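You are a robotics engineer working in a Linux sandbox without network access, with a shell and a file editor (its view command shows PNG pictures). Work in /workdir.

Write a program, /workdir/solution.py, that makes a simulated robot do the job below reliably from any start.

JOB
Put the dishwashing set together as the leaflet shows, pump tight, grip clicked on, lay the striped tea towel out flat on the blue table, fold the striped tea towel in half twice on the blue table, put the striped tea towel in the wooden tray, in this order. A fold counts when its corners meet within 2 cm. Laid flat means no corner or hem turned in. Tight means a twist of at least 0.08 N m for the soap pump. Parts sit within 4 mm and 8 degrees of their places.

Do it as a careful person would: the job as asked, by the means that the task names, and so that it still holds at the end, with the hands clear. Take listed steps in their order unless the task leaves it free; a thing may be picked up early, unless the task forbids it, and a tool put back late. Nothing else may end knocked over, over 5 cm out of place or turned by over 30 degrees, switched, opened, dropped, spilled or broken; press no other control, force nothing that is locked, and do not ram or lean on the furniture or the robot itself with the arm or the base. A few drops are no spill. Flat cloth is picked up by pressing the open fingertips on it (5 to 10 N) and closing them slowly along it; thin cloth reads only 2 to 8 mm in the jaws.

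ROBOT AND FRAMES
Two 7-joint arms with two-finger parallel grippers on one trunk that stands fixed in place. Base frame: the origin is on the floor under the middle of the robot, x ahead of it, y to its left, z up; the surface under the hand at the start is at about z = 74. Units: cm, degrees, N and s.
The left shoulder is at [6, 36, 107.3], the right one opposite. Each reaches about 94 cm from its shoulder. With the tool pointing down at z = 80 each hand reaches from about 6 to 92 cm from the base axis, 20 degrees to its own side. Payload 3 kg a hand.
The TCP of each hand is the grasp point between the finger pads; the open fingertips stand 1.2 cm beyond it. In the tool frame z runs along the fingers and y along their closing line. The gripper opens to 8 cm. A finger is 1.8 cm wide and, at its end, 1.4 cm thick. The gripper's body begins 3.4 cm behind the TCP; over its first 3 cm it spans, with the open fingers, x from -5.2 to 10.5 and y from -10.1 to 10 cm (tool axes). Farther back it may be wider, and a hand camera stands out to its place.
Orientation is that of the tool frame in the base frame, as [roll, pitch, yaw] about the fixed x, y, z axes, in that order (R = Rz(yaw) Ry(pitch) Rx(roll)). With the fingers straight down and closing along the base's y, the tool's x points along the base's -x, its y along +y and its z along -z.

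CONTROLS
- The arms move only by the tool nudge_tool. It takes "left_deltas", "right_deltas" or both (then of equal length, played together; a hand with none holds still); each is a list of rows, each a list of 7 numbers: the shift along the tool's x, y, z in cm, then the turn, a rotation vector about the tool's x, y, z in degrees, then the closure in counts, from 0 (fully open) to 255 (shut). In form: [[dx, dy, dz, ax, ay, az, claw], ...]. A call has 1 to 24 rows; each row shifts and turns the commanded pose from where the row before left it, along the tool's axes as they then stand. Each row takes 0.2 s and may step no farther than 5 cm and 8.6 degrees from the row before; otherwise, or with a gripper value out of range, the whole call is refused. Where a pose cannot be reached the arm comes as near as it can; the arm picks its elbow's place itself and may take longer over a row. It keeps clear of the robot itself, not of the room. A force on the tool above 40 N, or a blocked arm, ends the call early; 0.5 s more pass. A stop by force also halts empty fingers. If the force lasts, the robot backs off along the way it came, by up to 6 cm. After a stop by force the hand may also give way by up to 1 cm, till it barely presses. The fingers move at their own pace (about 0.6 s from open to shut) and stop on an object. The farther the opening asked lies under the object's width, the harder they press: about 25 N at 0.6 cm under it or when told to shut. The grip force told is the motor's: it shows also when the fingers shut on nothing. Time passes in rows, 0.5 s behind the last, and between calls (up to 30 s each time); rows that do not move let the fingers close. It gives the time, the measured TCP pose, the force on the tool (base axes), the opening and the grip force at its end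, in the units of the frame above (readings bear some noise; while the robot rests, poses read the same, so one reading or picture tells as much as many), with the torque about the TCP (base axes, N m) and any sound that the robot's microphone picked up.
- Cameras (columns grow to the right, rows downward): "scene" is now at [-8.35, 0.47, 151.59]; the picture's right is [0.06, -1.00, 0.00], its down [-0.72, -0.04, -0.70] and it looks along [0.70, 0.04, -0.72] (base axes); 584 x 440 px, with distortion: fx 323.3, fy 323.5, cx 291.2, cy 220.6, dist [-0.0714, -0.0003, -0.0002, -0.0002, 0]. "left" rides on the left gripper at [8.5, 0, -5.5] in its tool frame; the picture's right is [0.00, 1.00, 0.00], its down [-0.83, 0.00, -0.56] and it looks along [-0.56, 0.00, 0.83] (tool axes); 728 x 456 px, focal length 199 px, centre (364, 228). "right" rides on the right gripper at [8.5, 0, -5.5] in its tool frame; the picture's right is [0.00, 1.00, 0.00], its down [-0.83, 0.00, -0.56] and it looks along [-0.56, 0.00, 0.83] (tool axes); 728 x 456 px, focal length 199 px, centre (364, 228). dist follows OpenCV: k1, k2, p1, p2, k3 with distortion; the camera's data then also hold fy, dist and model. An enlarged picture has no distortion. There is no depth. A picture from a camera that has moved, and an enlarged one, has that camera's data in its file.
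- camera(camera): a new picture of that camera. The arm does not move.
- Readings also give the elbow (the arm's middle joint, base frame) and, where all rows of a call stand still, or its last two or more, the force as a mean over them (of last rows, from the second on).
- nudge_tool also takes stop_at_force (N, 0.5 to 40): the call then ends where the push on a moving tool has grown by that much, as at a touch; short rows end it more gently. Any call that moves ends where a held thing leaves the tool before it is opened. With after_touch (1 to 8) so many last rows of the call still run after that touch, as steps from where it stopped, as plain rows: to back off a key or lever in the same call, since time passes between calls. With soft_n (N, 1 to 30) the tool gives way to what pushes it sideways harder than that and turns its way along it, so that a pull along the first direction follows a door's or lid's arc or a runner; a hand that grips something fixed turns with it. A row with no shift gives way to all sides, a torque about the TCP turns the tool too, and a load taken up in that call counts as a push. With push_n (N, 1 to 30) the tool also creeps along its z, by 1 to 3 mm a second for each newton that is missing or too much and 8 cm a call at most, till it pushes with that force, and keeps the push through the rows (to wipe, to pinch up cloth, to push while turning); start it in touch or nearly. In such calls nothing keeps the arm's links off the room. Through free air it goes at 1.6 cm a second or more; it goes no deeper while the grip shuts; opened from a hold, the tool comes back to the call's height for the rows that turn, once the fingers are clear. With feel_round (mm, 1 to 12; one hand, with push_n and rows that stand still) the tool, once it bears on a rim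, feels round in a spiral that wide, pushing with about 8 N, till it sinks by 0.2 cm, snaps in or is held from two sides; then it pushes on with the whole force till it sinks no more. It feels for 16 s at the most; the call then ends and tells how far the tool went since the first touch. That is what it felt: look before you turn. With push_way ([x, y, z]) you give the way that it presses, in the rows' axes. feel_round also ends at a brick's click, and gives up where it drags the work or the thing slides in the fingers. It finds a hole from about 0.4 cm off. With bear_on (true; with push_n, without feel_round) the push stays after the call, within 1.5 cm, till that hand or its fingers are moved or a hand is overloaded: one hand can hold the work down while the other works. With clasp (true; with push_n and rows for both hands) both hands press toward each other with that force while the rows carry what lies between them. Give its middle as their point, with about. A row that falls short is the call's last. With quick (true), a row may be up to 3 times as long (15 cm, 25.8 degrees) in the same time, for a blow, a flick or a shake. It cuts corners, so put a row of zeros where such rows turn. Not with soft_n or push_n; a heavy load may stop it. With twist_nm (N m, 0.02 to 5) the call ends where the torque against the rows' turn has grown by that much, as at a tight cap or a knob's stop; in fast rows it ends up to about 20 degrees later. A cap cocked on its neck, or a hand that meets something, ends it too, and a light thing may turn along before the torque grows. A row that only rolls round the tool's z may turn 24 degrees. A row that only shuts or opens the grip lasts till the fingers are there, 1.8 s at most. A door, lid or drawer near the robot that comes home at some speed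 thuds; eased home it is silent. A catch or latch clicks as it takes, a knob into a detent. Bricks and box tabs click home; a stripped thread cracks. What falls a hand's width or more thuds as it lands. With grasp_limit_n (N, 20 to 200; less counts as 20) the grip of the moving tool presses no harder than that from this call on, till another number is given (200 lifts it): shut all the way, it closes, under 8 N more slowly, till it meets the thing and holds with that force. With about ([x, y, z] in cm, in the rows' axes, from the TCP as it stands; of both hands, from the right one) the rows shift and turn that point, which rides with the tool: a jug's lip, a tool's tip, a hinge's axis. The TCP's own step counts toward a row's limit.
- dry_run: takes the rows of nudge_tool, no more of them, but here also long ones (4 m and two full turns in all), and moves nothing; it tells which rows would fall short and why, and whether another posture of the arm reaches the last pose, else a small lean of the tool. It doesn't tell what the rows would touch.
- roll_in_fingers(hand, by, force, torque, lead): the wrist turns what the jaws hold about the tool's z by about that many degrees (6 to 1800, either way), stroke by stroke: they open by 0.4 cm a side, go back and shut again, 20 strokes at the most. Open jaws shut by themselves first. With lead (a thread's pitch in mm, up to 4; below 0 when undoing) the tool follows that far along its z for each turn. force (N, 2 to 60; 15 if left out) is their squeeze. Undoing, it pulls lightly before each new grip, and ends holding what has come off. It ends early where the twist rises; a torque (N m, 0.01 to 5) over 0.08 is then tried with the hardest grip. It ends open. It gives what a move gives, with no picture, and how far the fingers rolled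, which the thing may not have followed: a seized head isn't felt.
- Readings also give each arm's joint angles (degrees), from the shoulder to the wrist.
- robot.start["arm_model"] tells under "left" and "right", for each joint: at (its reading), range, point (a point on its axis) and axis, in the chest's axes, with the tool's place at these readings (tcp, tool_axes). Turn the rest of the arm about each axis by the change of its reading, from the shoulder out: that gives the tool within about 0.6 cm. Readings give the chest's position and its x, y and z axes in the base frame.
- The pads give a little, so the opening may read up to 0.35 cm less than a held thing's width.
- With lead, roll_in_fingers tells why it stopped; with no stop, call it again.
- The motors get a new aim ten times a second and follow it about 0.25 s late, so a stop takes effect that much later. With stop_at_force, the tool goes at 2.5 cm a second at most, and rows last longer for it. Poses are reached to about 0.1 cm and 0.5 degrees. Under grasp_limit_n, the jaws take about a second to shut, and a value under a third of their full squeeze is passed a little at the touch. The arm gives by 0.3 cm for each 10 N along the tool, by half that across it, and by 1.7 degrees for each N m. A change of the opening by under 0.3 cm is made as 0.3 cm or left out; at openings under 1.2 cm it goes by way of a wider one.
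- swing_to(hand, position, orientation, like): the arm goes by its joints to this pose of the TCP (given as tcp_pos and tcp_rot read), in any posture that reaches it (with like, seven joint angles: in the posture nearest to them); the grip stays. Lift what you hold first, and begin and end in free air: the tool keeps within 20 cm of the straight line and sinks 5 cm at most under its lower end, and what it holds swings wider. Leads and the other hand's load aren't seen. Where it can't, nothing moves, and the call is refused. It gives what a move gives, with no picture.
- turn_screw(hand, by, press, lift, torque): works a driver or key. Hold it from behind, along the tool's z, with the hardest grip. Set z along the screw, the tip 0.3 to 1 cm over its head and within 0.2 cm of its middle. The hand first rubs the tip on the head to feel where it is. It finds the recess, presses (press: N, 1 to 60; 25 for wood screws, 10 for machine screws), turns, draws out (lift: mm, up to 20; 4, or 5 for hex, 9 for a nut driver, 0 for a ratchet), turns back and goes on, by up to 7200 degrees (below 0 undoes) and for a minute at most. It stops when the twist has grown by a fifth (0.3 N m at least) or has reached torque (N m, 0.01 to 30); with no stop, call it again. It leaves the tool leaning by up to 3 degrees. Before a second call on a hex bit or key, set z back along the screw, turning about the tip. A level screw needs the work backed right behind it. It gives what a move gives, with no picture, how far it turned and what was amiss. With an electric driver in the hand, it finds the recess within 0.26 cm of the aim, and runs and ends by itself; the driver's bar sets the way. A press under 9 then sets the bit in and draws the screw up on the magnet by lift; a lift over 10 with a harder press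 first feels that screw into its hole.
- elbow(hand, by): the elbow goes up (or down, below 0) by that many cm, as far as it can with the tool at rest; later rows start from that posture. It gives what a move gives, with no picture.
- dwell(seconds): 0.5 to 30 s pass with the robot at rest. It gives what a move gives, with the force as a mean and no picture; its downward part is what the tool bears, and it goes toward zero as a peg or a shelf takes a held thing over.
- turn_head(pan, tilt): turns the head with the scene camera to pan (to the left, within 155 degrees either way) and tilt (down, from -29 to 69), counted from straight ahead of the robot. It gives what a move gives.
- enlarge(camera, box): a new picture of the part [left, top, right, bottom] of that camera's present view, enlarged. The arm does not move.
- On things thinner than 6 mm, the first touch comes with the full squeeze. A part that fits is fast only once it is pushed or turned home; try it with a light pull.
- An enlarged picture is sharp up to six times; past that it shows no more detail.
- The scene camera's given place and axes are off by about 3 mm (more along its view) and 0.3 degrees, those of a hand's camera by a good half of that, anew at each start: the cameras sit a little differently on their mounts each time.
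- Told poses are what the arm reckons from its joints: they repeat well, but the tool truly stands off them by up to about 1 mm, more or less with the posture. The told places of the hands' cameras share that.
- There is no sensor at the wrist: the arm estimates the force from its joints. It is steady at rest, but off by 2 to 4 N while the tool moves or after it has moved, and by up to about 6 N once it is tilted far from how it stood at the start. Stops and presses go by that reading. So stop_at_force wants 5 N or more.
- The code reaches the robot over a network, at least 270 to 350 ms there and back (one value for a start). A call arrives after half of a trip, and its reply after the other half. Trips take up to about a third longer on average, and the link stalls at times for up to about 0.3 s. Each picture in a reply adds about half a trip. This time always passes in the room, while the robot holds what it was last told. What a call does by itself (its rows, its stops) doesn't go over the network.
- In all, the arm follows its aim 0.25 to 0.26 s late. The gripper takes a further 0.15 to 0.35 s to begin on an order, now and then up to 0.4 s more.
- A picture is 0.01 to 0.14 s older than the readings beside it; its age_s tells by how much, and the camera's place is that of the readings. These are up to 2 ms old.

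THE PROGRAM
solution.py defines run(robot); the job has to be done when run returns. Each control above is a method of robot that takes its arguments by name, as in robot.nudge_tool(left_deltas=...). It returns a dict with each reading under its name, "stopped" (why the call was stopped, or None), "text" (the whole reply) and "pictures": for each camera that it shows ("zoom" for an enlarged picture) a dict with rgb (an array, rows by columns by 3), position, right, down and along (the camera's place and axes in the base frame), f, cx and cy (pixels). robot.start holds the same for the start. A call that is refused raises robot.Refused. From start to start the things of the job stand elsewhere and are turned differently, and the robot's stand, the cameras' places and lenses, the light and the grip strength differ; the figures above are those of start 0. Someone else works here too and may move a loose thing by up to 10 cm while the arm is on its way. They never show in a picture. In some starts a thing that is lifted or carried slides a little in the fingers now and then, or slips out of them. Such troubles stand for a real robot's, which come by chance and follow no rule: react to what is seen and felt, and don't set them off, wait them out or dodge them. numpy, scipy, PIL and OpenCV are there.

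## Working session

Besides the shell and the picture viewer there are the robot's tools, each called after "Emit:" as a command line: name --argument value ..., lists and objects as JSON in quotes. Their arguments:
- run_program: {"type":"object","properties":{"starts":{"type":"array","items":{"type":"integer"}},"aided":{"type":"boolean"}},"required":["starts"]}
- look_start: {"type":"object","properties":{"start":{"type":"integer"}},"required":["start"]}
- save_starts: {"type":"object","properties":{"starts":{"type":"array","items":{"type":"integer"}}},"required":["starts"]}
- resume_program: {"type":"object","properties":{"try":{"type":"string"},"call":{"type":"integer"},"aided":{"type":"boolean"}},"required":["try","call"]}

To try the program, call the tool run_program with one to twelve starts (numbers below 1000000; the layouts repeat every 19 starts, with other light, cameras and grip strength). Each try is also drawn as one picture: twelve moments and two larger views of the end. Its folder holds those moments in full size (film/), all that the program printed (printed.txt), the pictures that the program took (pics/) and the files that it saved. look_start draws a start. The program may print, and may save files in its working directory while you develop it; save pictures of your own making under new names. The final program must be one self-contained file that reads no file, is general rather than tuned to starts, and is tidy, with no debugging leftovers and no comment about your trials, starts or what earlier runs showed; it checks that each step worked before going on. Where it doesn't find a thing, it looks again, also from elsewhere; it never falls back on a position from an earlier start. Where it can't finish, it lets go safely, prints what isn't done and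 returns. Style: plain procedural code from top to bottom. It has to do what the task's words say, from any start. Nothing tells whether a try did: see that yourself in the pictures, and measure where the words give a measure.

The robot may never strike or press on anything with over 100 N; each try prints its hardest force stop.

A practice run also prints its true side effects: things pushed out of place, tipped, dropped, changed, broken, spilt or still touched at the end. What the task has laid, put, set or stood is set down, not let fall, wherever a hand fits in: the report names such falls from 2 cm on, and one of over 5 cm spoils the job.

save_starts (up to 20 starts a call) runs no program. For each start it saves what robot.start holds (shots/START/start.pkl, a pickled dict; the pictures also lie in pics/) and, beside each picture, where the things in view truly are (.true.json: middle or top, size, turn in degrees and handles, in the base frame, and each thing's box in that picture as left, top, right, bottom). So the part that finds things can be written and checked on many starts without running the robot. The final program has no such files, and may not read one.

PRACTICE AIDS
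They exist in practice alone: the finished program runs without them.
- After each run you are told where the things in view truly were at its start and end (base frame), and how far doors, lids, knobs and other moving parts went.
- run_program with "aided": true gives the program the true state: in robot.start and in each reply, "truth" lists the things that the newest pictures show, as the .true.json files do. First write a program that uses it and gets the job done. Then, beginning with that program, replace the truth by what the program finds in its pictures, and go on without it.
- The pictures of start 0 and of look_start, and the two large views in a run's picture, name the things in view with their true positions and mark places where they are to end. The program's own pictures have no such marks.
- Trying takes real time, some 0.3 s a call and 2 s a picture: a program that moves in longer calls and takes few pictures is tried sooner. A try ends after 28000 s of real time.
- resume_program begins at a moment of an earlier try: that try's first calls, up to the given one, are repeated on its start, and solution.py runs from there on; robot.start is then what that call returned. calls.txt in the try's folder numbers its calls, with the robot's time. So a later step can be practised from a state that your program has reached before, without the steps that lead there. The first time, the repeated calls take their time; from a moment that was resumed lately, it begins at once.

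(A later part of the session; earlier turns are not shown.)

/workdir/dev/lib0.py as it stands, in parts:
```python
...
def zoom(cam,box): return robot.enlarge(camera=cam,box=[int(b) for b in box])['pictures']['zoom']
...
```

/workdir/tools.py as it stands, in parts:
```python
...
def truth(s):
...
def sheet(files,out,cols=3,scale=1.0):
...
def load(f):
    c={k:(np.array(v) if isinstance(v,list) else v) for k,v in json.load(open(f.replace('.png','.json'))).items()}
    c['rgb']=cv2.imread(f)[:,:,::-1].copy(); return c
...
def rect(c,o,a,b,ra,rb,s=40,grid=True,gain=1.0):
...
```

```bash
cd /workdir && for s in 0 1 3 4 7 9 12 14 16 18; do echo == $s; sed '/cleared/,$d' runs/019_start$s/log.txt | grep -v "find\|calibrate\|thud" | cut -c1-130 | head -14; done
```

```text
== 0
  35.1 aside organizer 1.4 [73 37 77 4 -0 -0] [71 48 77 4 -0 -0]
  70.3 recheck organizer 0.68 e[-0.09 -0.03 0.00] y0.4
  77.1 grip organizer 1.34 24.7 q [5 46 -6 98 7 37 -1]
  89.5 organizer e[-0.29 -0.14 -0.09] y0.2 [31.2 81.8]
 115.8    ! nudge_tool stopped in row 17 (left hand): the force on the tool passed its limit at 40 N (the readings are from after 
 184.7    ! nudge_tool  ['heard: crash']
== 1
  34.6 aside blue pad 6.4 [52 48 78 -6 -15 -0] [41 -24 78 -6 -15 -0]
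  74.2 recheck blue pad 0.89 e[-0.03 -0.06 0.01] y0.8
  83.7 grip blue pad 3.55 17.1 q [-32 25 19 147 24 -5 -46]
  99.5 aside organizer 1.4 [67 23 77 -10 -0 -0] [45 38 77 -20 -0 0]
 122.1 recheck organizer 0.67 e[-0.07 -0.28 -0.00] y0.6
 128.5 grip organizer 1.33 29.3 q [-23 48 35 107 -43 39 28]
 142.4 organizer e[-0.18 -0.25 -0.06] y0.2 [11.6 81.4]
 250.7    ! nudge_tool  ['heard: crash']
== 3
  35.9 aside pump 3.6 [67 41 76 -21 27 4] [53 14 76 -21 27 4]
  72.7 recheck pump 0.65 e[-0.03 0.07 -0.04] tilt102/102
  79.8 grip pump 3.46 23.8 q [2 51 -6 86 -3 70 -20]
  93.6 aside organizer 1.4 [78 35 77 -10 12 -0] [72 42 77 -0 12 -0]
 109.1 recheck organizer 0.70 e[-0.08 0.11 -0.02] y-0.5
 115.6 grip organizer 1.35 24.2 q [4 62 -3 65 1 65 -9]
 127.6 organizer e[-0.02 0.14 -0.00] y-0.1 [28.1 81.6]
 229.8    ! nudge_tool  ['heard: crash']
== 4
  34.3 aside blue pad 6.4 [51 61 78 -1 -0 -0] [47 10 78 -1 -0 -0]
  69.6 recheck blue pad 0.82 e[0.02 -0.06 0.00] y0.1
  79.1 grip blue pad 3.59 16.7 q [-13 27 -13 134 16 21 -42]
  93.1 aside organizer 1.4 [73 39 77 -2 12 -0] [47 52 77 -2 12 0]
 109.2 recheck organizer 0.44 e[0.09 -0.07 0.02] y0.4
 115.9 grip organizer 1.35 23.8 q [3 52 -6 84 5 56 -6]
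 140.4 organizer e[0.11 0.02 0.03] y-0.4 [7.1 81.7]
== 7
  33.8 aside blue pad 6.4 [56 56 78 14 -0 -0] [70 -4 78 14 -0 -0]
  68.6 recheck blue pad 0.84 e[-0.01 -0.00 0.00] y-0.2
  79.8 grip blue pad 3.55 18.1 q [-14 30 -7 128 8 23 -11]
  94.0 aside organizer 1.4 [62 32 77 -9 12 -0] [60 48 77 1 12 0]
 109.6 recheck organizer 0.68 e[-0.03 0.02 -0.01] y-0.2
 116.0 grip organizer 1.33 35.9 q [4 36 -1 114 -1 42 -5]
 127.8 organizer e[0.04 -0.12 0.01] y-0.1 [31.0 81.7]
 215.5    ! nudge_tool stopped in row 22 (left hand): the force on the tool passed its limit at 40 N (the readings are from after 
== 9
  34.5 aside pink pad 6.4 [49 27 78 24 -15 0] [46 -18 78 24 -15 0]
  69.7 recheck pink pad 0.84 e[-0.13 0.07 0.03] y0.3
  80.5 grip pink pad 3.62 15.3 q [42 24 -28 152 -12 -5 53]
  96.0 aside organizer 1.4 [73 8 77 -0 0 -0] [46 22 77 -0 0 -0]
 110.3 recheck organizer 0.68 e[-0.12 0.17 -0.00] y-0.3
 116.8 grip organizer 1.35 30.5 q [33 57 -13 78 15 47 15]
 129.9 organizer e[-0.15 0.10 -0.05] y-0.3 [7.1 81.4]
 223.4    ! nudge_tool  ['heard: crash']
== 12
  34.0 aside organizer 1.4 [62 14 77 4 -0 -0] [63 27 77 -36 -0 0]
  68.9 recheck organizer 0.66 e[-0.01 0.02 0.00] y-0.2
  75.3 grip organizer 1.36 20.3 q [19 38 2 114 -2 28 26]
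  87.8 organizer e[-0.05 -0.01 -0.02] y0.4 [34.1 80.6]
== 14
  35.2 aside organizer 1.4 [56 27 77 0 12 -0] [75 56 77 90 12 -0]
  70.3 recheck organizer 0.70 e[-0.06 -0.06 -0.01] y0.3
  76.6 grip organizer 1.34 38.2 q [9 31 1 125 3 36 7]
  82.8    ! nudge_tool stopped in row 19 (left hand): the force on the tool passed its limit at 40 N (the readings are from after 
  82.8 SETBACK the left hand was stopped on its way: stopped in row 19 (left hand): the force on the tool passed its limit at 40 N
  96.3 recheck organizer 0.71 e[-0.06 -0.09 -0.04] y0.3
  96.3 aside organizer 1.4 [56 27 77 0 12 -0] [75 56 77 90 12 -0]
 105.6 recheck organizer 0.70 e[-0.04 -0.06 -0.04] y0.4
 111.9 grip organizer 1.34 38.1 q [8 31 1 125 2 36 8]
 118.0    ! nudge_tool stopped in row 19 (left hand): the force on the tool passed its limit at 40 N (the readings are from after 
 118.0 SETBACK the left hand was stopped on its way: stopped in row 19 (left hand): the force on the tool passed its limit at 40 N
 131.2 recheck organizer 0.67 e[-0.01 -0.02 0.03] y0.5
 131.2 aside organizer 1.4 [56 27 77 1 12 -0] [75 56 77 91 12 -0]
 140.1 recheck organizer 0.66 e[-0.06 0.01 0.02] y0.6
== 16
  34.6 aside bottle 4.8 [60 42 81 -40 -0 0] [42 -13 81 -40 -0 0]
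  71.6 recheck bottle 0.57 e[-0.19 -0.02 0.00]
  78.8 grip bottle 4.59 33.6 q [-4 24 -2 129 2 27 -48]
  80.3 SETBACK the bottle slipped in the fingers
  87.9 recheck bottle 0.54 e[-0.17 -0.04 0.10]
  87.9 aside bottle 4.8 [60 42 81 -40 -0 0] [42 -13 81 -40 -0 0]
 100.1 recheck bottle 0.53 e[-0.17 -0.03 0.10]
 107.1 grip bottle 4.61 33.9 q [-5 24 -1 129 2 26 -48]
 122.6 aside organizer 1.4 [66 1 77 -1 -0 -0] [51 43 77 -91 -0 -0]
 135.6 recheck organizer 0.67 e[-0.07 -0.08 0.00] y0.1
 142.0 grip organizer 1.34 34.4 q [25 49 6 91 -8 40 34]
 158.2 organizer e[-0.10 -0.10 -0.03] y-0.1 [19.2 89.5]
== 18
  35.5 aside blue pad 6.4 [65 46 79 -39 -30 -0] [46 -18 79 -39 -30 -0]
  72.7 recheck blue pad 0.76 e[0.04 0.25 -0.02] y0.3
  85.7 grip blue pad 3.53 17.2 q [-56 44 41 126 -1 5 -66]
 102.6 aside organizer 1.4 [71 25 77 -12 12 -0] [69 38 77 8 12 -0]
 119.2 recheck organizer 0.71 e[-0.06 0.17 -0.01] y0.2
 126.0 grip organizer 1.34 42.7 q [25 52 -19 86 18 57 -12]
 138.0 organizer e[-0.04 0.08 -0.01] y0.4 [29.6 81.6]
 168.8    ! nudge_tool stopped in row 1 (left hand): the force on the tool passed its limit at 40 N (the readings are from after t
 257.8    ! nudge_tool  ['heard: crash']
```

```bash
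cd /workdir && rm -f v.png; ls runs/019_start18/snap* runs/019_start12/snap* | wc -l; python - <<'EOF'
import tools,glob
f=sorted(glob.glob('runs/019_start18/snap*'))[:4]+sorted(glob.glob('runs/019_start12/snap*'))[:4]+sorted(glob.glob('runs/019_start0/snap*'))[:4]
tools.sheet(f,'v.png',4,1)
EOF
```

```text
8
```

View /workdir/v.png

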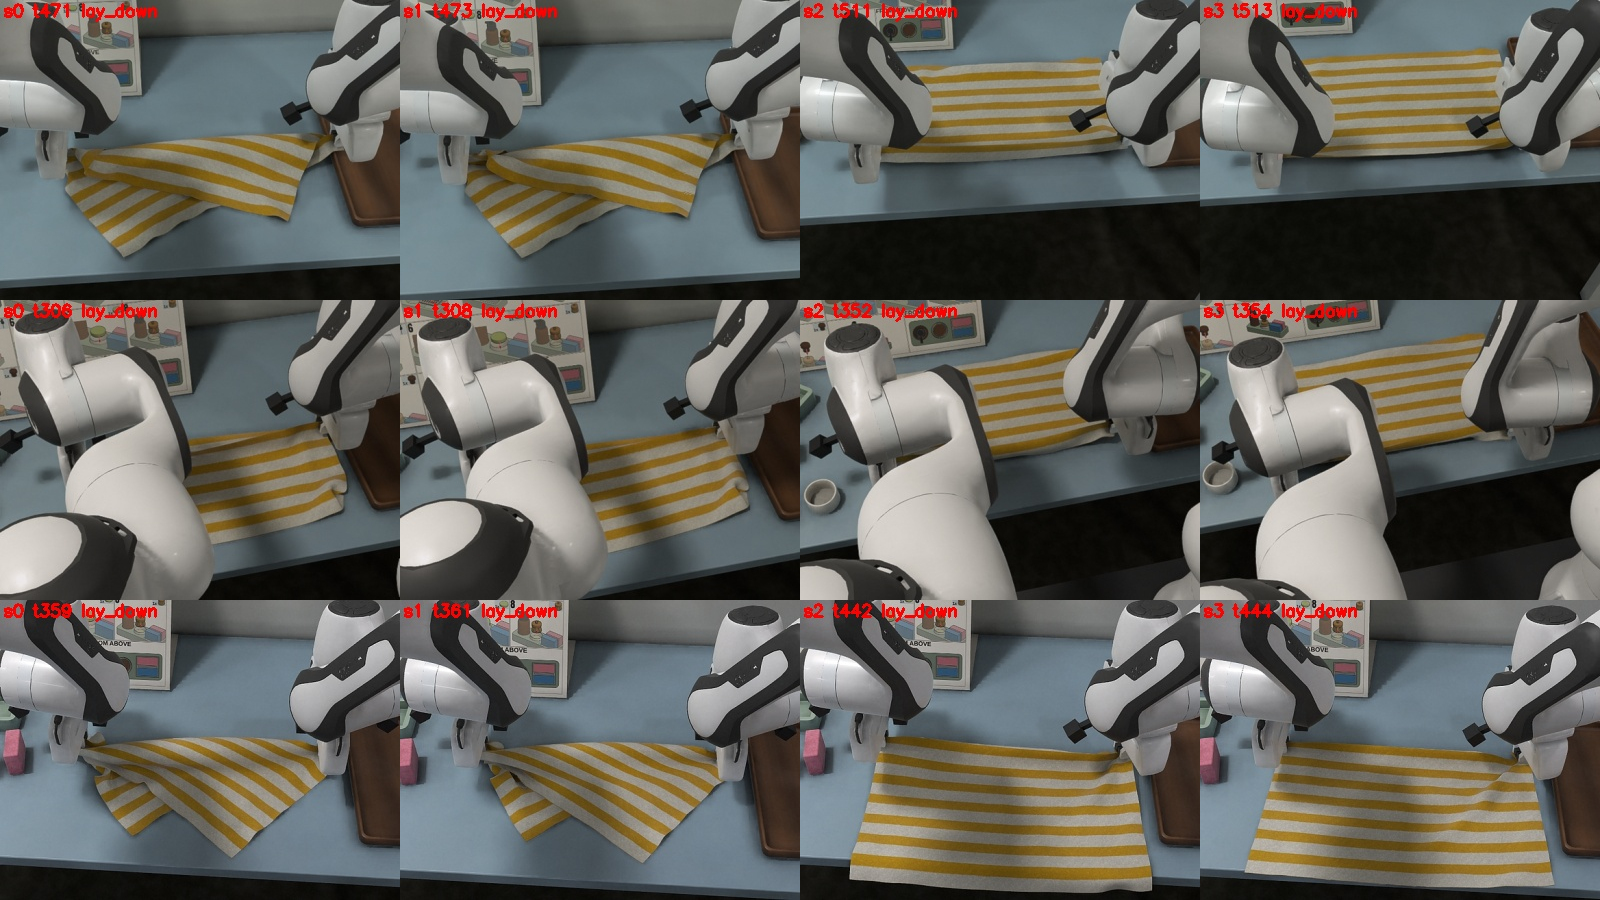

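```bash
cd /workdir && rm -f v.png; ls runs/019_start18/pics | tail -12; python - <<'EOF'
import tools,glob,cv2,numpy as np
F=sorted(glob.glob('runs/019_start18/pics/*zoom.png'))
a=tools.load(F[-1]); print(a['rgb'].shape,a['f'],a['position'])
G=sorted(glob.glob('runs/019_start12/pics/*zoom.png'))
ims=[tools.rect(a,[0,0,74.1],[0,-1,0],[1,0,0],(-19,-3),(42,56),s=45,grid=True,gain=1.3),tools.rect(a,[0,0,74.1],[0,-1,0],[1,0,0],(16,32),(42,56),s=45,grid=True,gain=1.3)]
b=tools.load(sorted(glob.glob('runs/019_start1/pics/*zoom.png'))[-1])
ims+=[tools.rect(b,[0,0,74.1],[0,-1,0],[1,0,0],(-8,16),(43,64),s=30,grid=False,gain=1.3),tools.rect(b,[0,0,74.1],[0,-1,0],[1,0,0],(24,48),(43,64),s=30,grid=False,gain=1.3)]
tools.sheet(ims,'v.png',2,1)
EOF
```

```text
202_zoom.json
202_zoom.png
207_zoom.json
207_zoom.png
220_zoom.json
220_zoom.png
222_zoom.json
222_zoom.png
229_zoom.json
229_zoom.png
242_zoom.json
242_zoom.png
(456, 728, 3) 348.0 [ 56.23  -4.83 115.69]
```

View /workdir/v.png

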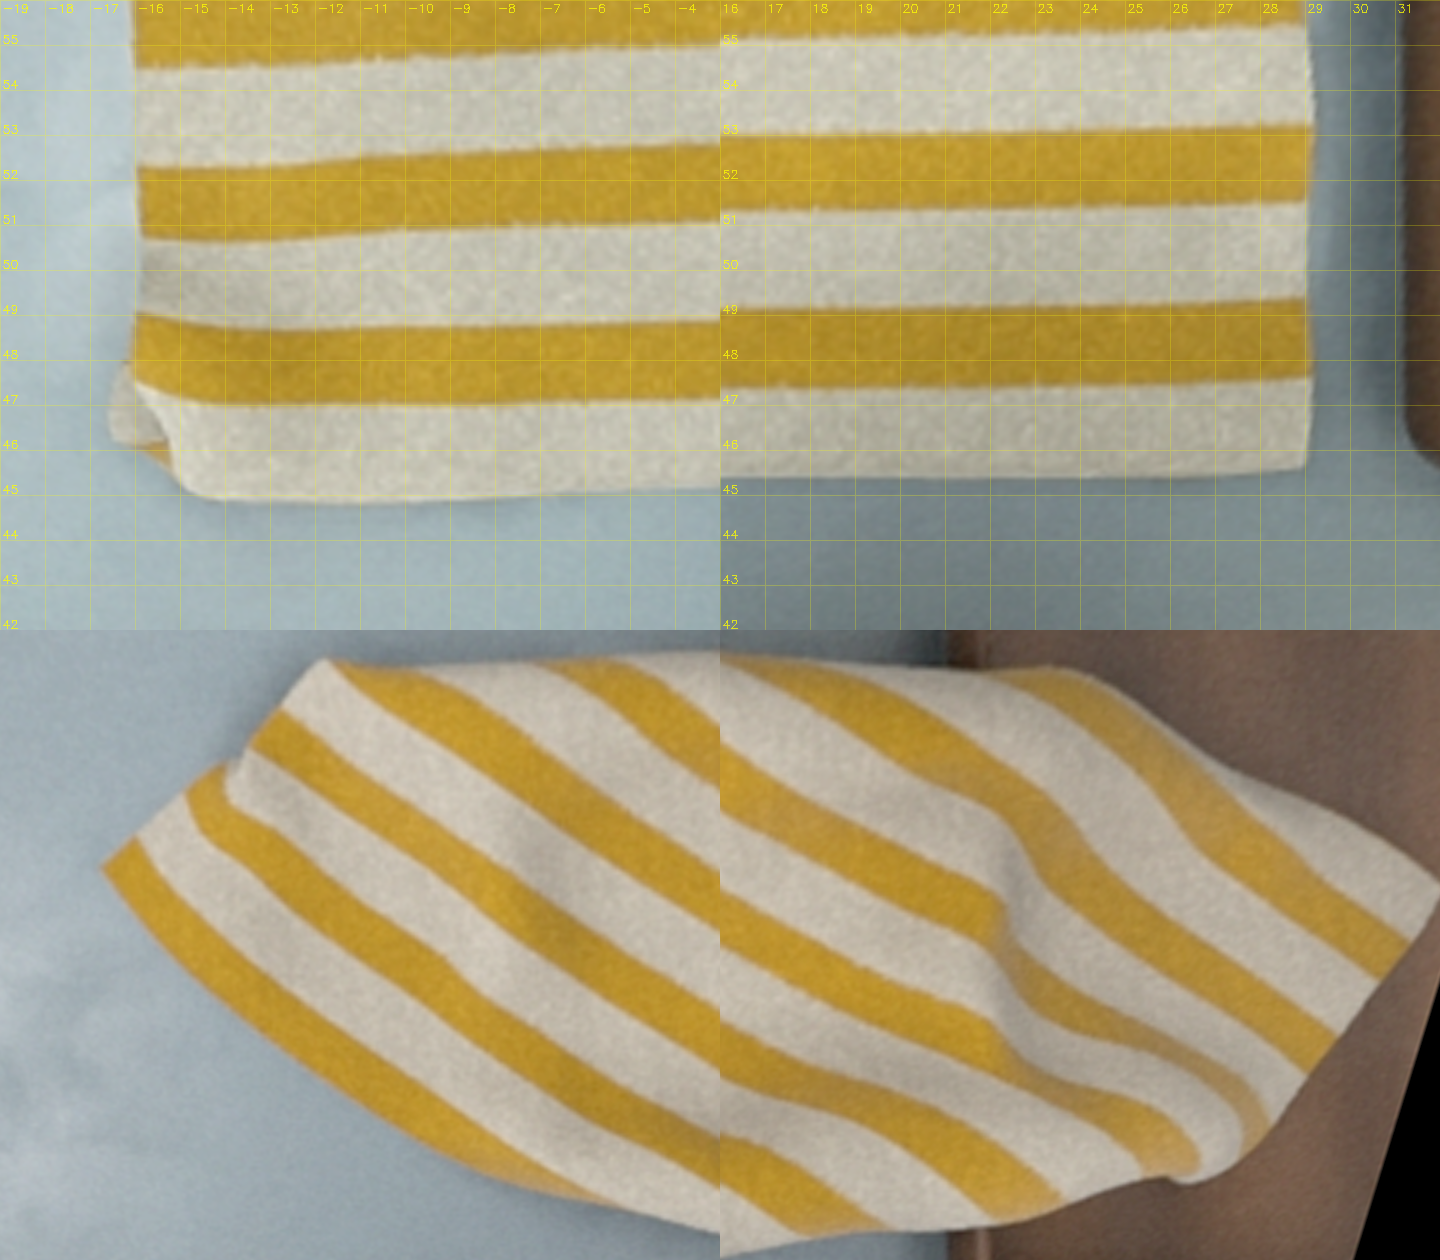

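```bash
cd /workdir
grep -h "calibrate" runs/019_start18/log.txt runs/019_start7/log.txt; grep "chart #3" runs/019_start7/log.txt | cut -c1-100; grep -n enlarge runs/019_start7/calls.txt | tail -6; grep -n enlarge runs/019_start18/calls.txt | tail -3; grep "chart #6" runs/019_start18/log.txt | cut -c1-50;  grep -h "leaflet" runs/0*_start18/*.txt | head -2 | cut -c1-200; python - <<'EOF'
import tools,glob,json
print([t for t in tools.truth(18) if 'towel' in t['name']])
EOF
```

```text
  35.5 calibrate [0.06 -0.03 -0.42] [0.003]
  33.8 calibrate [-0.15 -0.03 -0.09] [0.002]
 360.9 chart #3 area 0.63 [50.4 -14.5 74.1] [48.6 -35.8 74.6] [48.4 -4.0 74.1] [40.7 15.2 74.5] open
163:163 445.4 s enlarge
171:171 466.5 s enlarge
173:173 470.6 s enlarge
175:175 475.3 s enlarge
177:177 477.3 s enlarge
184:184 493.1 s enlarge
186:186 513.5 s enlarge
192:192 529.0 s enlarge
204:204 559.7 s enlarge
 528.6 chart #6 area 0.94 [72.6 -29.0 74.1] [46.5 
[{'name': 'striped tea towel', 'centre': [68.0, -15.7, 76.7], 'corners': [[60.2, -29.0, 75.9], [78.9, -8.5, 76.7], [75.8, -7.6, 74.2], [57.9, -21.1, 77.6]], 'top_z': 81.3, 'own_corners': [[69.4, -14.0, 74.3], [78.9, -8.5, 76.7], [66.7, -10.9, 79.8], [62.1, -27.8, 74.1]], 'lies_open': 0.16, 'box': [356, 179, 455, 269]}]
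```

```bash
cd /workdir && ls && ls src dev && wc -l src/*.py
```

```text
__pycache__
ch.sh
dev
ed.py
lg.sh
mk.sh
pics
runs
shots
solution.py
src
start0
tools.py
v.png
vt.py
dev:
aid.py
e1.py
e10.py
e11.py
e12.py
e12m.py
e2.py
e3.py
e4.py
e5.py
e6.py
e7.py
e8.py
e9.py
lay.py
lib0.py
mock.py
t21.py
towel.py

src:
a_geom.py
b_models.py
c_fit.py
c_gfind.py
d_motion.py
e_plan.py
f_atowel.py
f_look.py
g_take.py
h_set.py
i_cloth.py
j_spread.py
k_fold.py
  129 src/a_geom.py
   74 src/b_models.py
  112 src/c_fit.py
  178 src/c_gfind.py
  108 src/d_motion.py
   72 src/e_plan.py
   10 src/f_atowel.py
  163 src/f_look.py
  251 src/g_take.py
  294 src/h_set.py
  115 src/i_cloth.py
  263 src/j_spread.py
   82 src/k_fold.py
 1851 total
```

```bash
cd /workdir && cat src/a_geom.py src/d_motion.py src/e_plan.py
```

```text
from collections import namedtuple

import cv2
import numpy as np
from scipy import ndimage
from scipy.spatial import cKDTree
from scipy.spatial.transform import Rotation

TABLE = 74.0
RANDOM = np.random.default_rng(0)


# ---------------------------------------------------------------- frames (4 x 4, cm and degrees)

def shift(x=0.0, y=0.0, z=0.0):
    frame = np.eye(4)
    frame[:3, 3] = x, y, z
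    return frame


def turn(x=0.0, y=0.0, z=0.0):
    """The frame turned by a rotation vector."""
    frame = np.eye(4)
    frame[:3, :3] = Rotation.from_rotvec([x, y, z], degrees=True).as_matrix()
    return frame


def inverse(frame):
    return np.linalg.inv(frame)


def apply(frame, points):
    return np.asarray(points, float) @ frame[:3, :3].T + frame[:3, 3]


def unit(vectors):
    return vectors / (np.linalg.norm(vectors, axis=-1, keepdims=True) + 1e-9)


def wrap(angle, period=360.0):
    return (angle + period / 2) % period - period / 2


def heading(vector):
    return np.degrees(np.arctan2(vector[1], vector[0]))


def rotation_vector(frame):
    return Rotation.from_matrix(frame[:3, :3]).as_rotvec(degrees=True)


def pointing_down(position, yaw=0.0, tilt=0.0, side=0.0):
    """A tool pose. At yaw 0 the camera is on the robot's side; a tilt above 0 raises the camera."""
    return shift(*position) @ turn(z=yaw) @ turn(y=180) @ turn(y=tilt) @ turn(x=side)


# ---------------------------------------------------------------- shapes

RING_ANGLES = np.radians(np.concatenate([90 * k + np.linspace(0, 90, 9) for k in range(4)]))
RING_CORNERS = np.repeat([[1, 1], [-1, 1], [-1, -1], [1, -1]], 9, axis=0)


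def ring(z, half_x, half_y, radius):
    """The points round a level rectangle with rounded corners."""
    flat = RING_CORNERS * [half_x - radius, half_y - radius] + radius * np.c_[np.cos(RING_ANGLES), np.sin(RING_ANGLES)]
    return np.c_[flat, np.full(len(flat), z)]


def solid(sections, place=np.eye(4)):
    """A body through cross-sections of rising z, each (z, radius) or (z, half x, half y, corner radius)."""
    sections = np.array([(z, *size) if len(size) == 3 else (z, *size * 3) for z, *size in sections], float)
    capped = [(sections[0, 0], 0, 0, 0), *sections, (sections[-1, 0], 0, 0, 0)]
    rings = np.array([ring(*section) for section in capped])
    angles = RING_ANGLES + wrap(np.roll(RING_ANGLES, -1) - RING_ANGLES, 2 * np.pi) / 2
    outward = np.c_[np.cos(angles), np.sin(angles), 0 * angles]
    middles = (rings + np.roll(rings, -1, 1)) / 2
    rise = np.diff(middles, axis=0)
    normals = unit(outward * rise[..., 2:] - [0, 0, 1] * (rise * outward).sum(-1, keepdims=True))
    return dict(sections=sections, inward=inverse(place), rings=apply(place, rings),
                normals=normals @ place[:3, :3].T, middles=apply(place, (middles[1:] + middles[:-1]) / 2))


def box(x, y, z, radius=0.02):
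    half = (x[1] - x[0]) / 2, (y[1] - y[0]) / 2, radius
    return solid([(z[0], *half), (z[1], *half)], shift(np.mean(x), np.mean(y)))


def distance(solids, points):
    """About how far the points lie outside the solids (below 0: inside)."""
    nearest = np.full(points.shape[:-1], np.inf)
    for body in solids:
        x, y, z = np.moveaxis(apply(body["inward"], points), -1, 0)
        heights = body["sections"][:, 0]
        half_x, half_y, radius = (np.interp(z, heights, body["sections"][:, k]) for k in (1, 2, 3))
        dx, dy = np.abs(x) - half_x + radius, np.abs(y) - half_y + radius
        flat = np.hypot(np.maximum(dx, 0), np.maximum(dy, 0)) + np.minimum(np.maximum(dx, dy), 0) - radius
        dz = np.maximum(heights[0] - z, z - heights[-1])
        outside = np.hypot(np.maximum(flat, 0), np.maximum(dz, 0))
        nearest = np.minimum(nearest, outside + np.minimum(np.maximum(flat, dz), 0))
    return nearest


def along_segments(starts, ends, spacing):
    """Evenly spaced points on line segments, and the segments' directions there."""
    lengths = np.linalg.norm(ends - starts, axis=1)
    total = np.cumsum(lengths)
    marks = np.arange(spacing / 2, total[-1], spacing)
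    index = np.searchsorted(total, marks)
    ways = unit(ends - starts)[index]
    return ends[index] - ways * (total[index] - marks)[:, None], ways


def surface(solids, spacing):
    """Points all over the solids."""
    points = []
    for body in solids:
        for lower, upper in zip(body["rings"], body["rings"][1:]):
            for share in np.linspace(0, 1, int(np.linalg.norm(upper - lower, axis=1).max() / spacing) + 2):
                loop = lower + share * (upper - lower)
                points += [loop[::9], along_segments(loop, np.roll(loop, -1, 0), spacing)[0]]
    points = np.concatenate(points)
    return points[np.unique(np.round(points / spacing * 1.5), axis=0, return_index=True)[1]]


def model(solids, lines=(), spacing=0.5):
    """A thing's shape, from its foot up. Lines are rims that show on its faces."""
    return dict(solids=solids, lines=list(lines), points=surface(solids, spacing))


# ---------------------------------------------------------------- moving the arms

SHOULDERS = {"left": np.array([6.0, 36.0]), "right": np.array([6.0, -36.0])}
SHOULDER_HEIGHT = 107.3
EASY_YAW = {"left": -45.0, "right": 45.0}
state = {"robot": None, "reading": None, "claw": {"left": 0, "right": 0}, "heard": "", "hold": None}


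class Setback(Exception):
    """A step did not work as it should."""


def command(name, **arguments):
    try:
        reply = getattr(state["robot"], name)(**arguments)
    except state["robot"].Refused as refusal:
        raise Setback(f"a move was refused: {refusal}") from None
    if "left_tcp_pos" in reply:
        state["reading"] = reply
        state["heard"] += "".join(line for line in reply["text"].splitlines() if line.startswith("heard"))
    return reply


def tool(hand):
    frame = shift(*state["reading"][hand + "_tcp_pos"])
    frame[:3, :3] = Rotation.from_euler("xyz", state["reading"][hand + "_tcp_rot"], degrees=True).as_matrix()
    return frame


def opening(hand):
    return state["reading"][hand + "_grip_width"]


def raised(frame, height):
    return shift(z=height) @ frame


def wrist_turn(hand, frame):
    """How far the pose's yaw lies from the middle of the wrist's range."""
    return wrap(heading(frame[:3, 1]) - 90 - heading(frame[:2, 3] - SHOULDERS[hand]) - EASY_YAW[hand])


def arm_stretch(hand, frame):
    """How far the wrist is from the shoulder at this pose. The arm manages about 21 to 71 cm."""
    x, y, z = apply(inverse(frame), [*SHOULDERS[hand], SHOULDER_HEIGHT])
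    return np.hypot(np.hypot(x, y) - 8.8, z + 20.7)


def pose_numbers(hand, frame):
    """The position, yaw, tilt and side tilt of a pose, with the yaw counted within the wrist's range."""
    yaw, tilt, side = Rotation.from_matrix((frame @ turn(y=180))[:3, :3]).as_euler("ZYX", degrees=True)
    middle = heading(frame[:2, 3] - SHOULDERS[hand]) + EASY_YAW[hand]
    return np.r_[frame[:3, 3], middle + wrap(yaw - middle), tilt, -side]


def between(hand, start, goal, step=4.5, count=None):
    """Evenly spaced poses after start, up to goal."""
    first, last = pose_numbers(hand, start), pose_numbers(hand, goal)
    change = last - first
    count = count or int(max(np.linalg.norm(change[:3]) / step, np.abs(change[3:]).sum() / 8)) + 1
    return [pointing_down(numbers[:3], *numbers[3:]) for numbers in np.linspace(first, last, count + 1)[1:]]


def through(hand, goals, step=4.5):
    """Poses from the present one through all the goals."""
    stops = [tool(hand), *goals]
    return [pose for start, goal in zip(stops, stops[1:]) for pose in between(hand, start, goal, step)]


def rows_for(hand, poses):
    steps = [inverse(start) @ goal for start, goal in zip([tool(hand), *poses], poses)]
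    return [[*map(float, step[:3, 3]), *map(float, rotation_vector(step)), state["claw"][hand]] for step in steps]


def play(paths, **options):
    """Sends each hand along its poses. Gives why it stopped early, or None."""
    for first in range(0, len(next(iter(paths.values()))), 24):
        rows = {hand + "_deltas": rows_for(hand, poses[first:first + 24]) for hand, poses in paths.items()}
        for row, *_ in rows.values():
            row[:6] = (row[:6] / np.max([1, np.linalg.norm(row[:3]) / 4.9, np.linalg.norm(row[3:6]) / 8.5])).tolist()
        stopped = command("nudge_tool", **rows, **options)["stopped"]
        if stopped:
            return stopped
    return None


def move(hand, *goals, step=4.5, **options):
    return play({hand: through(hand, goals, step)}, **options)


def claw_for(width):
    return int(round(np.clip(255 * (1 - width / 8), 0, 255)))


def set_fingers(hand, width, **options):
    state["claw"][hand] = claw_for(width)
    command("nudge_tool", **{hand + "_deltas": [[0, 0, 0, 0, 0, 0, state["claw"][hand]]]}, **options)
    return opening(hand)


def within_reach(hand, goals):
    """Whether the arm can follow the way through the goals."""
    poses = through(hand, goals)
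    poses = poses[::-(len(poses) // 24 + 1)][::-1]
    reply = state["robot"].dry_run(**{hand + "_deltas": rows_for(hand, poses)})
    return hand + " hand would fall short" not in reply


# ---------------------------------------------------------------- keeping clear of things

# Boxes in the tool frame, each (lowest corner, highest corner).
HAND_BOXES = [((-1.7, -10.2, -5.0), (1.7, 10.2, -3.4)), ((-2.4, -10.2, -8.0), (2.4, 10.2, -5.0)),
              ((-3.2, -10.2, -11.5), (3.2, 10.2, -8.0)), ((-5.2, -1.7, -8.9), (0.0, 1.7, -4.3)),
              ((7.2, -1.5, -8.7), (11.0, 1.5, -4.5)), ((0.0, -1.5, -11.5), (9.0, 1.5, -6.4)),
              ((-4.6, -4.6, -16.0), (4.6, 4.6, -11.5)), ((-6.0, -6.0, -27.0), (6.0, 6.0, -16.0))]
FINGER_STEPS = [(-0.3, 1.2, 1.5), (-1.8, -0.3, 2.0), (-3.4, -1.8, 2.6)]
CORNERS = np.array([[x, y, z] for x in (0, 1) for y in (0, 1) for z in (0, 1)])
world = {"things": {}, "table": None, "towel": np.zeros((0, 3)), "seated": []}


def finger_boxes(narrowest, widest):
    """The room that the fingers take up between two openings."""
    return [((-0.9, min(inner, outer), back), (0.9, max(inner, outer), front))
            for back, front, thickness in FINGER_STEPS
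            for inner, outer in np.outer([-1, 1], [narrowest / 2, widest / 2 + thickness])]


def obstacles(*but):
    things = [apply(frame, MODELS[name]["points"]) for name, frame in world["things"].items() if name not in but]
    return np.concatenate([world["towel"], *things])


def clearance(pose, boxes, points):
    """The least gap between the boxes at this tool pose and the points, up to 3 cm."""
    low, high = np.moveaxis(np.array(boxes, float), 1, 0)
    local = apply(inverse(pose), points)
    local = local[((local > low.min(0) - 3) & (local < high.max(0) + 3)).all(1)]
    beyond = np.maximum(low[:, None] - local, local - high[:, None])
    return (np.linalg.norm(np.maximum(beyond, 0), axis=-1) + np.minimum(beyond.max(-1), 0)).min(initial=3.0)


def height_over_table(pose, boxes):
    low, high = np.moveaxis(np.array(boxes, float), 1, 0)
    return apply(pose, low[:, None] + CORNERS * (high - low)[:, None])[..., 2].min() - TABLE


def room_at(pose, fingers, points, own=np.zeros((0, 3))):
    """The least gap round the hand at a pose and on its way in. Only the fingers may touch the own points."""
    gaps = [height_over_table(pose, HAND_BOXES), height_over_table(pose, fingers) + 0.8,
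            clearance(pose, HAND_BOXES, own) + 0.8]
    for back in (0, 2.5, 5, 7.5):
        if min(gaps) > 0:
            gaps.append(clearance(pose @ shift(z=-back), HAND_BOXES + fingers, points))
    return min(gaps)


def way_over(hand, start, goal, boxes, points):
    """Stops from start to goal that lead up, across and down, no higher than is needed to pass the points."""
    best = None
    for height in min(start[2, 3], goal[2, 3]) + np.arange(0, 24, 2.0):
        up, down = (raised(pose, max(height - pose[2, 3], 0)) for pose in (start, goal))
        gap = min(min(clearance(pose, boxes, points), height_over_table(pose, boxes), arm_stretch(hand, pose) - 20.5)
                  for pose in between(hand, up, down, 2.0))
        if best is None or gap > best[0] + 0.2:
            best = gap, [up, down, goal]
        if gap > 1.5:
            break
    return best[1]


def travel(hand, goal, load=(), but=()):
    """Takes the hand, and the load's boxes, over everything to the goal."""
    boxes = HAND_BOXES + finger_boxes(opening(hand), max(opening(hand), 8 - state["claw"][hand] * 8 / 255)) + list(load)
    stopped = move(hand, *way_over(hand, tool(hand), goal, boxes, obstacles(*but)))
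    if stopped:
        raise Setback(f"the {hand} hand was stopped on its way: {stopped}")
    if np.linalg.norm(tool(hand)[:3, 3] - goal[:3, 3]) > 1.5:
        raise Setback(f"the {hand} hand fell short")
```

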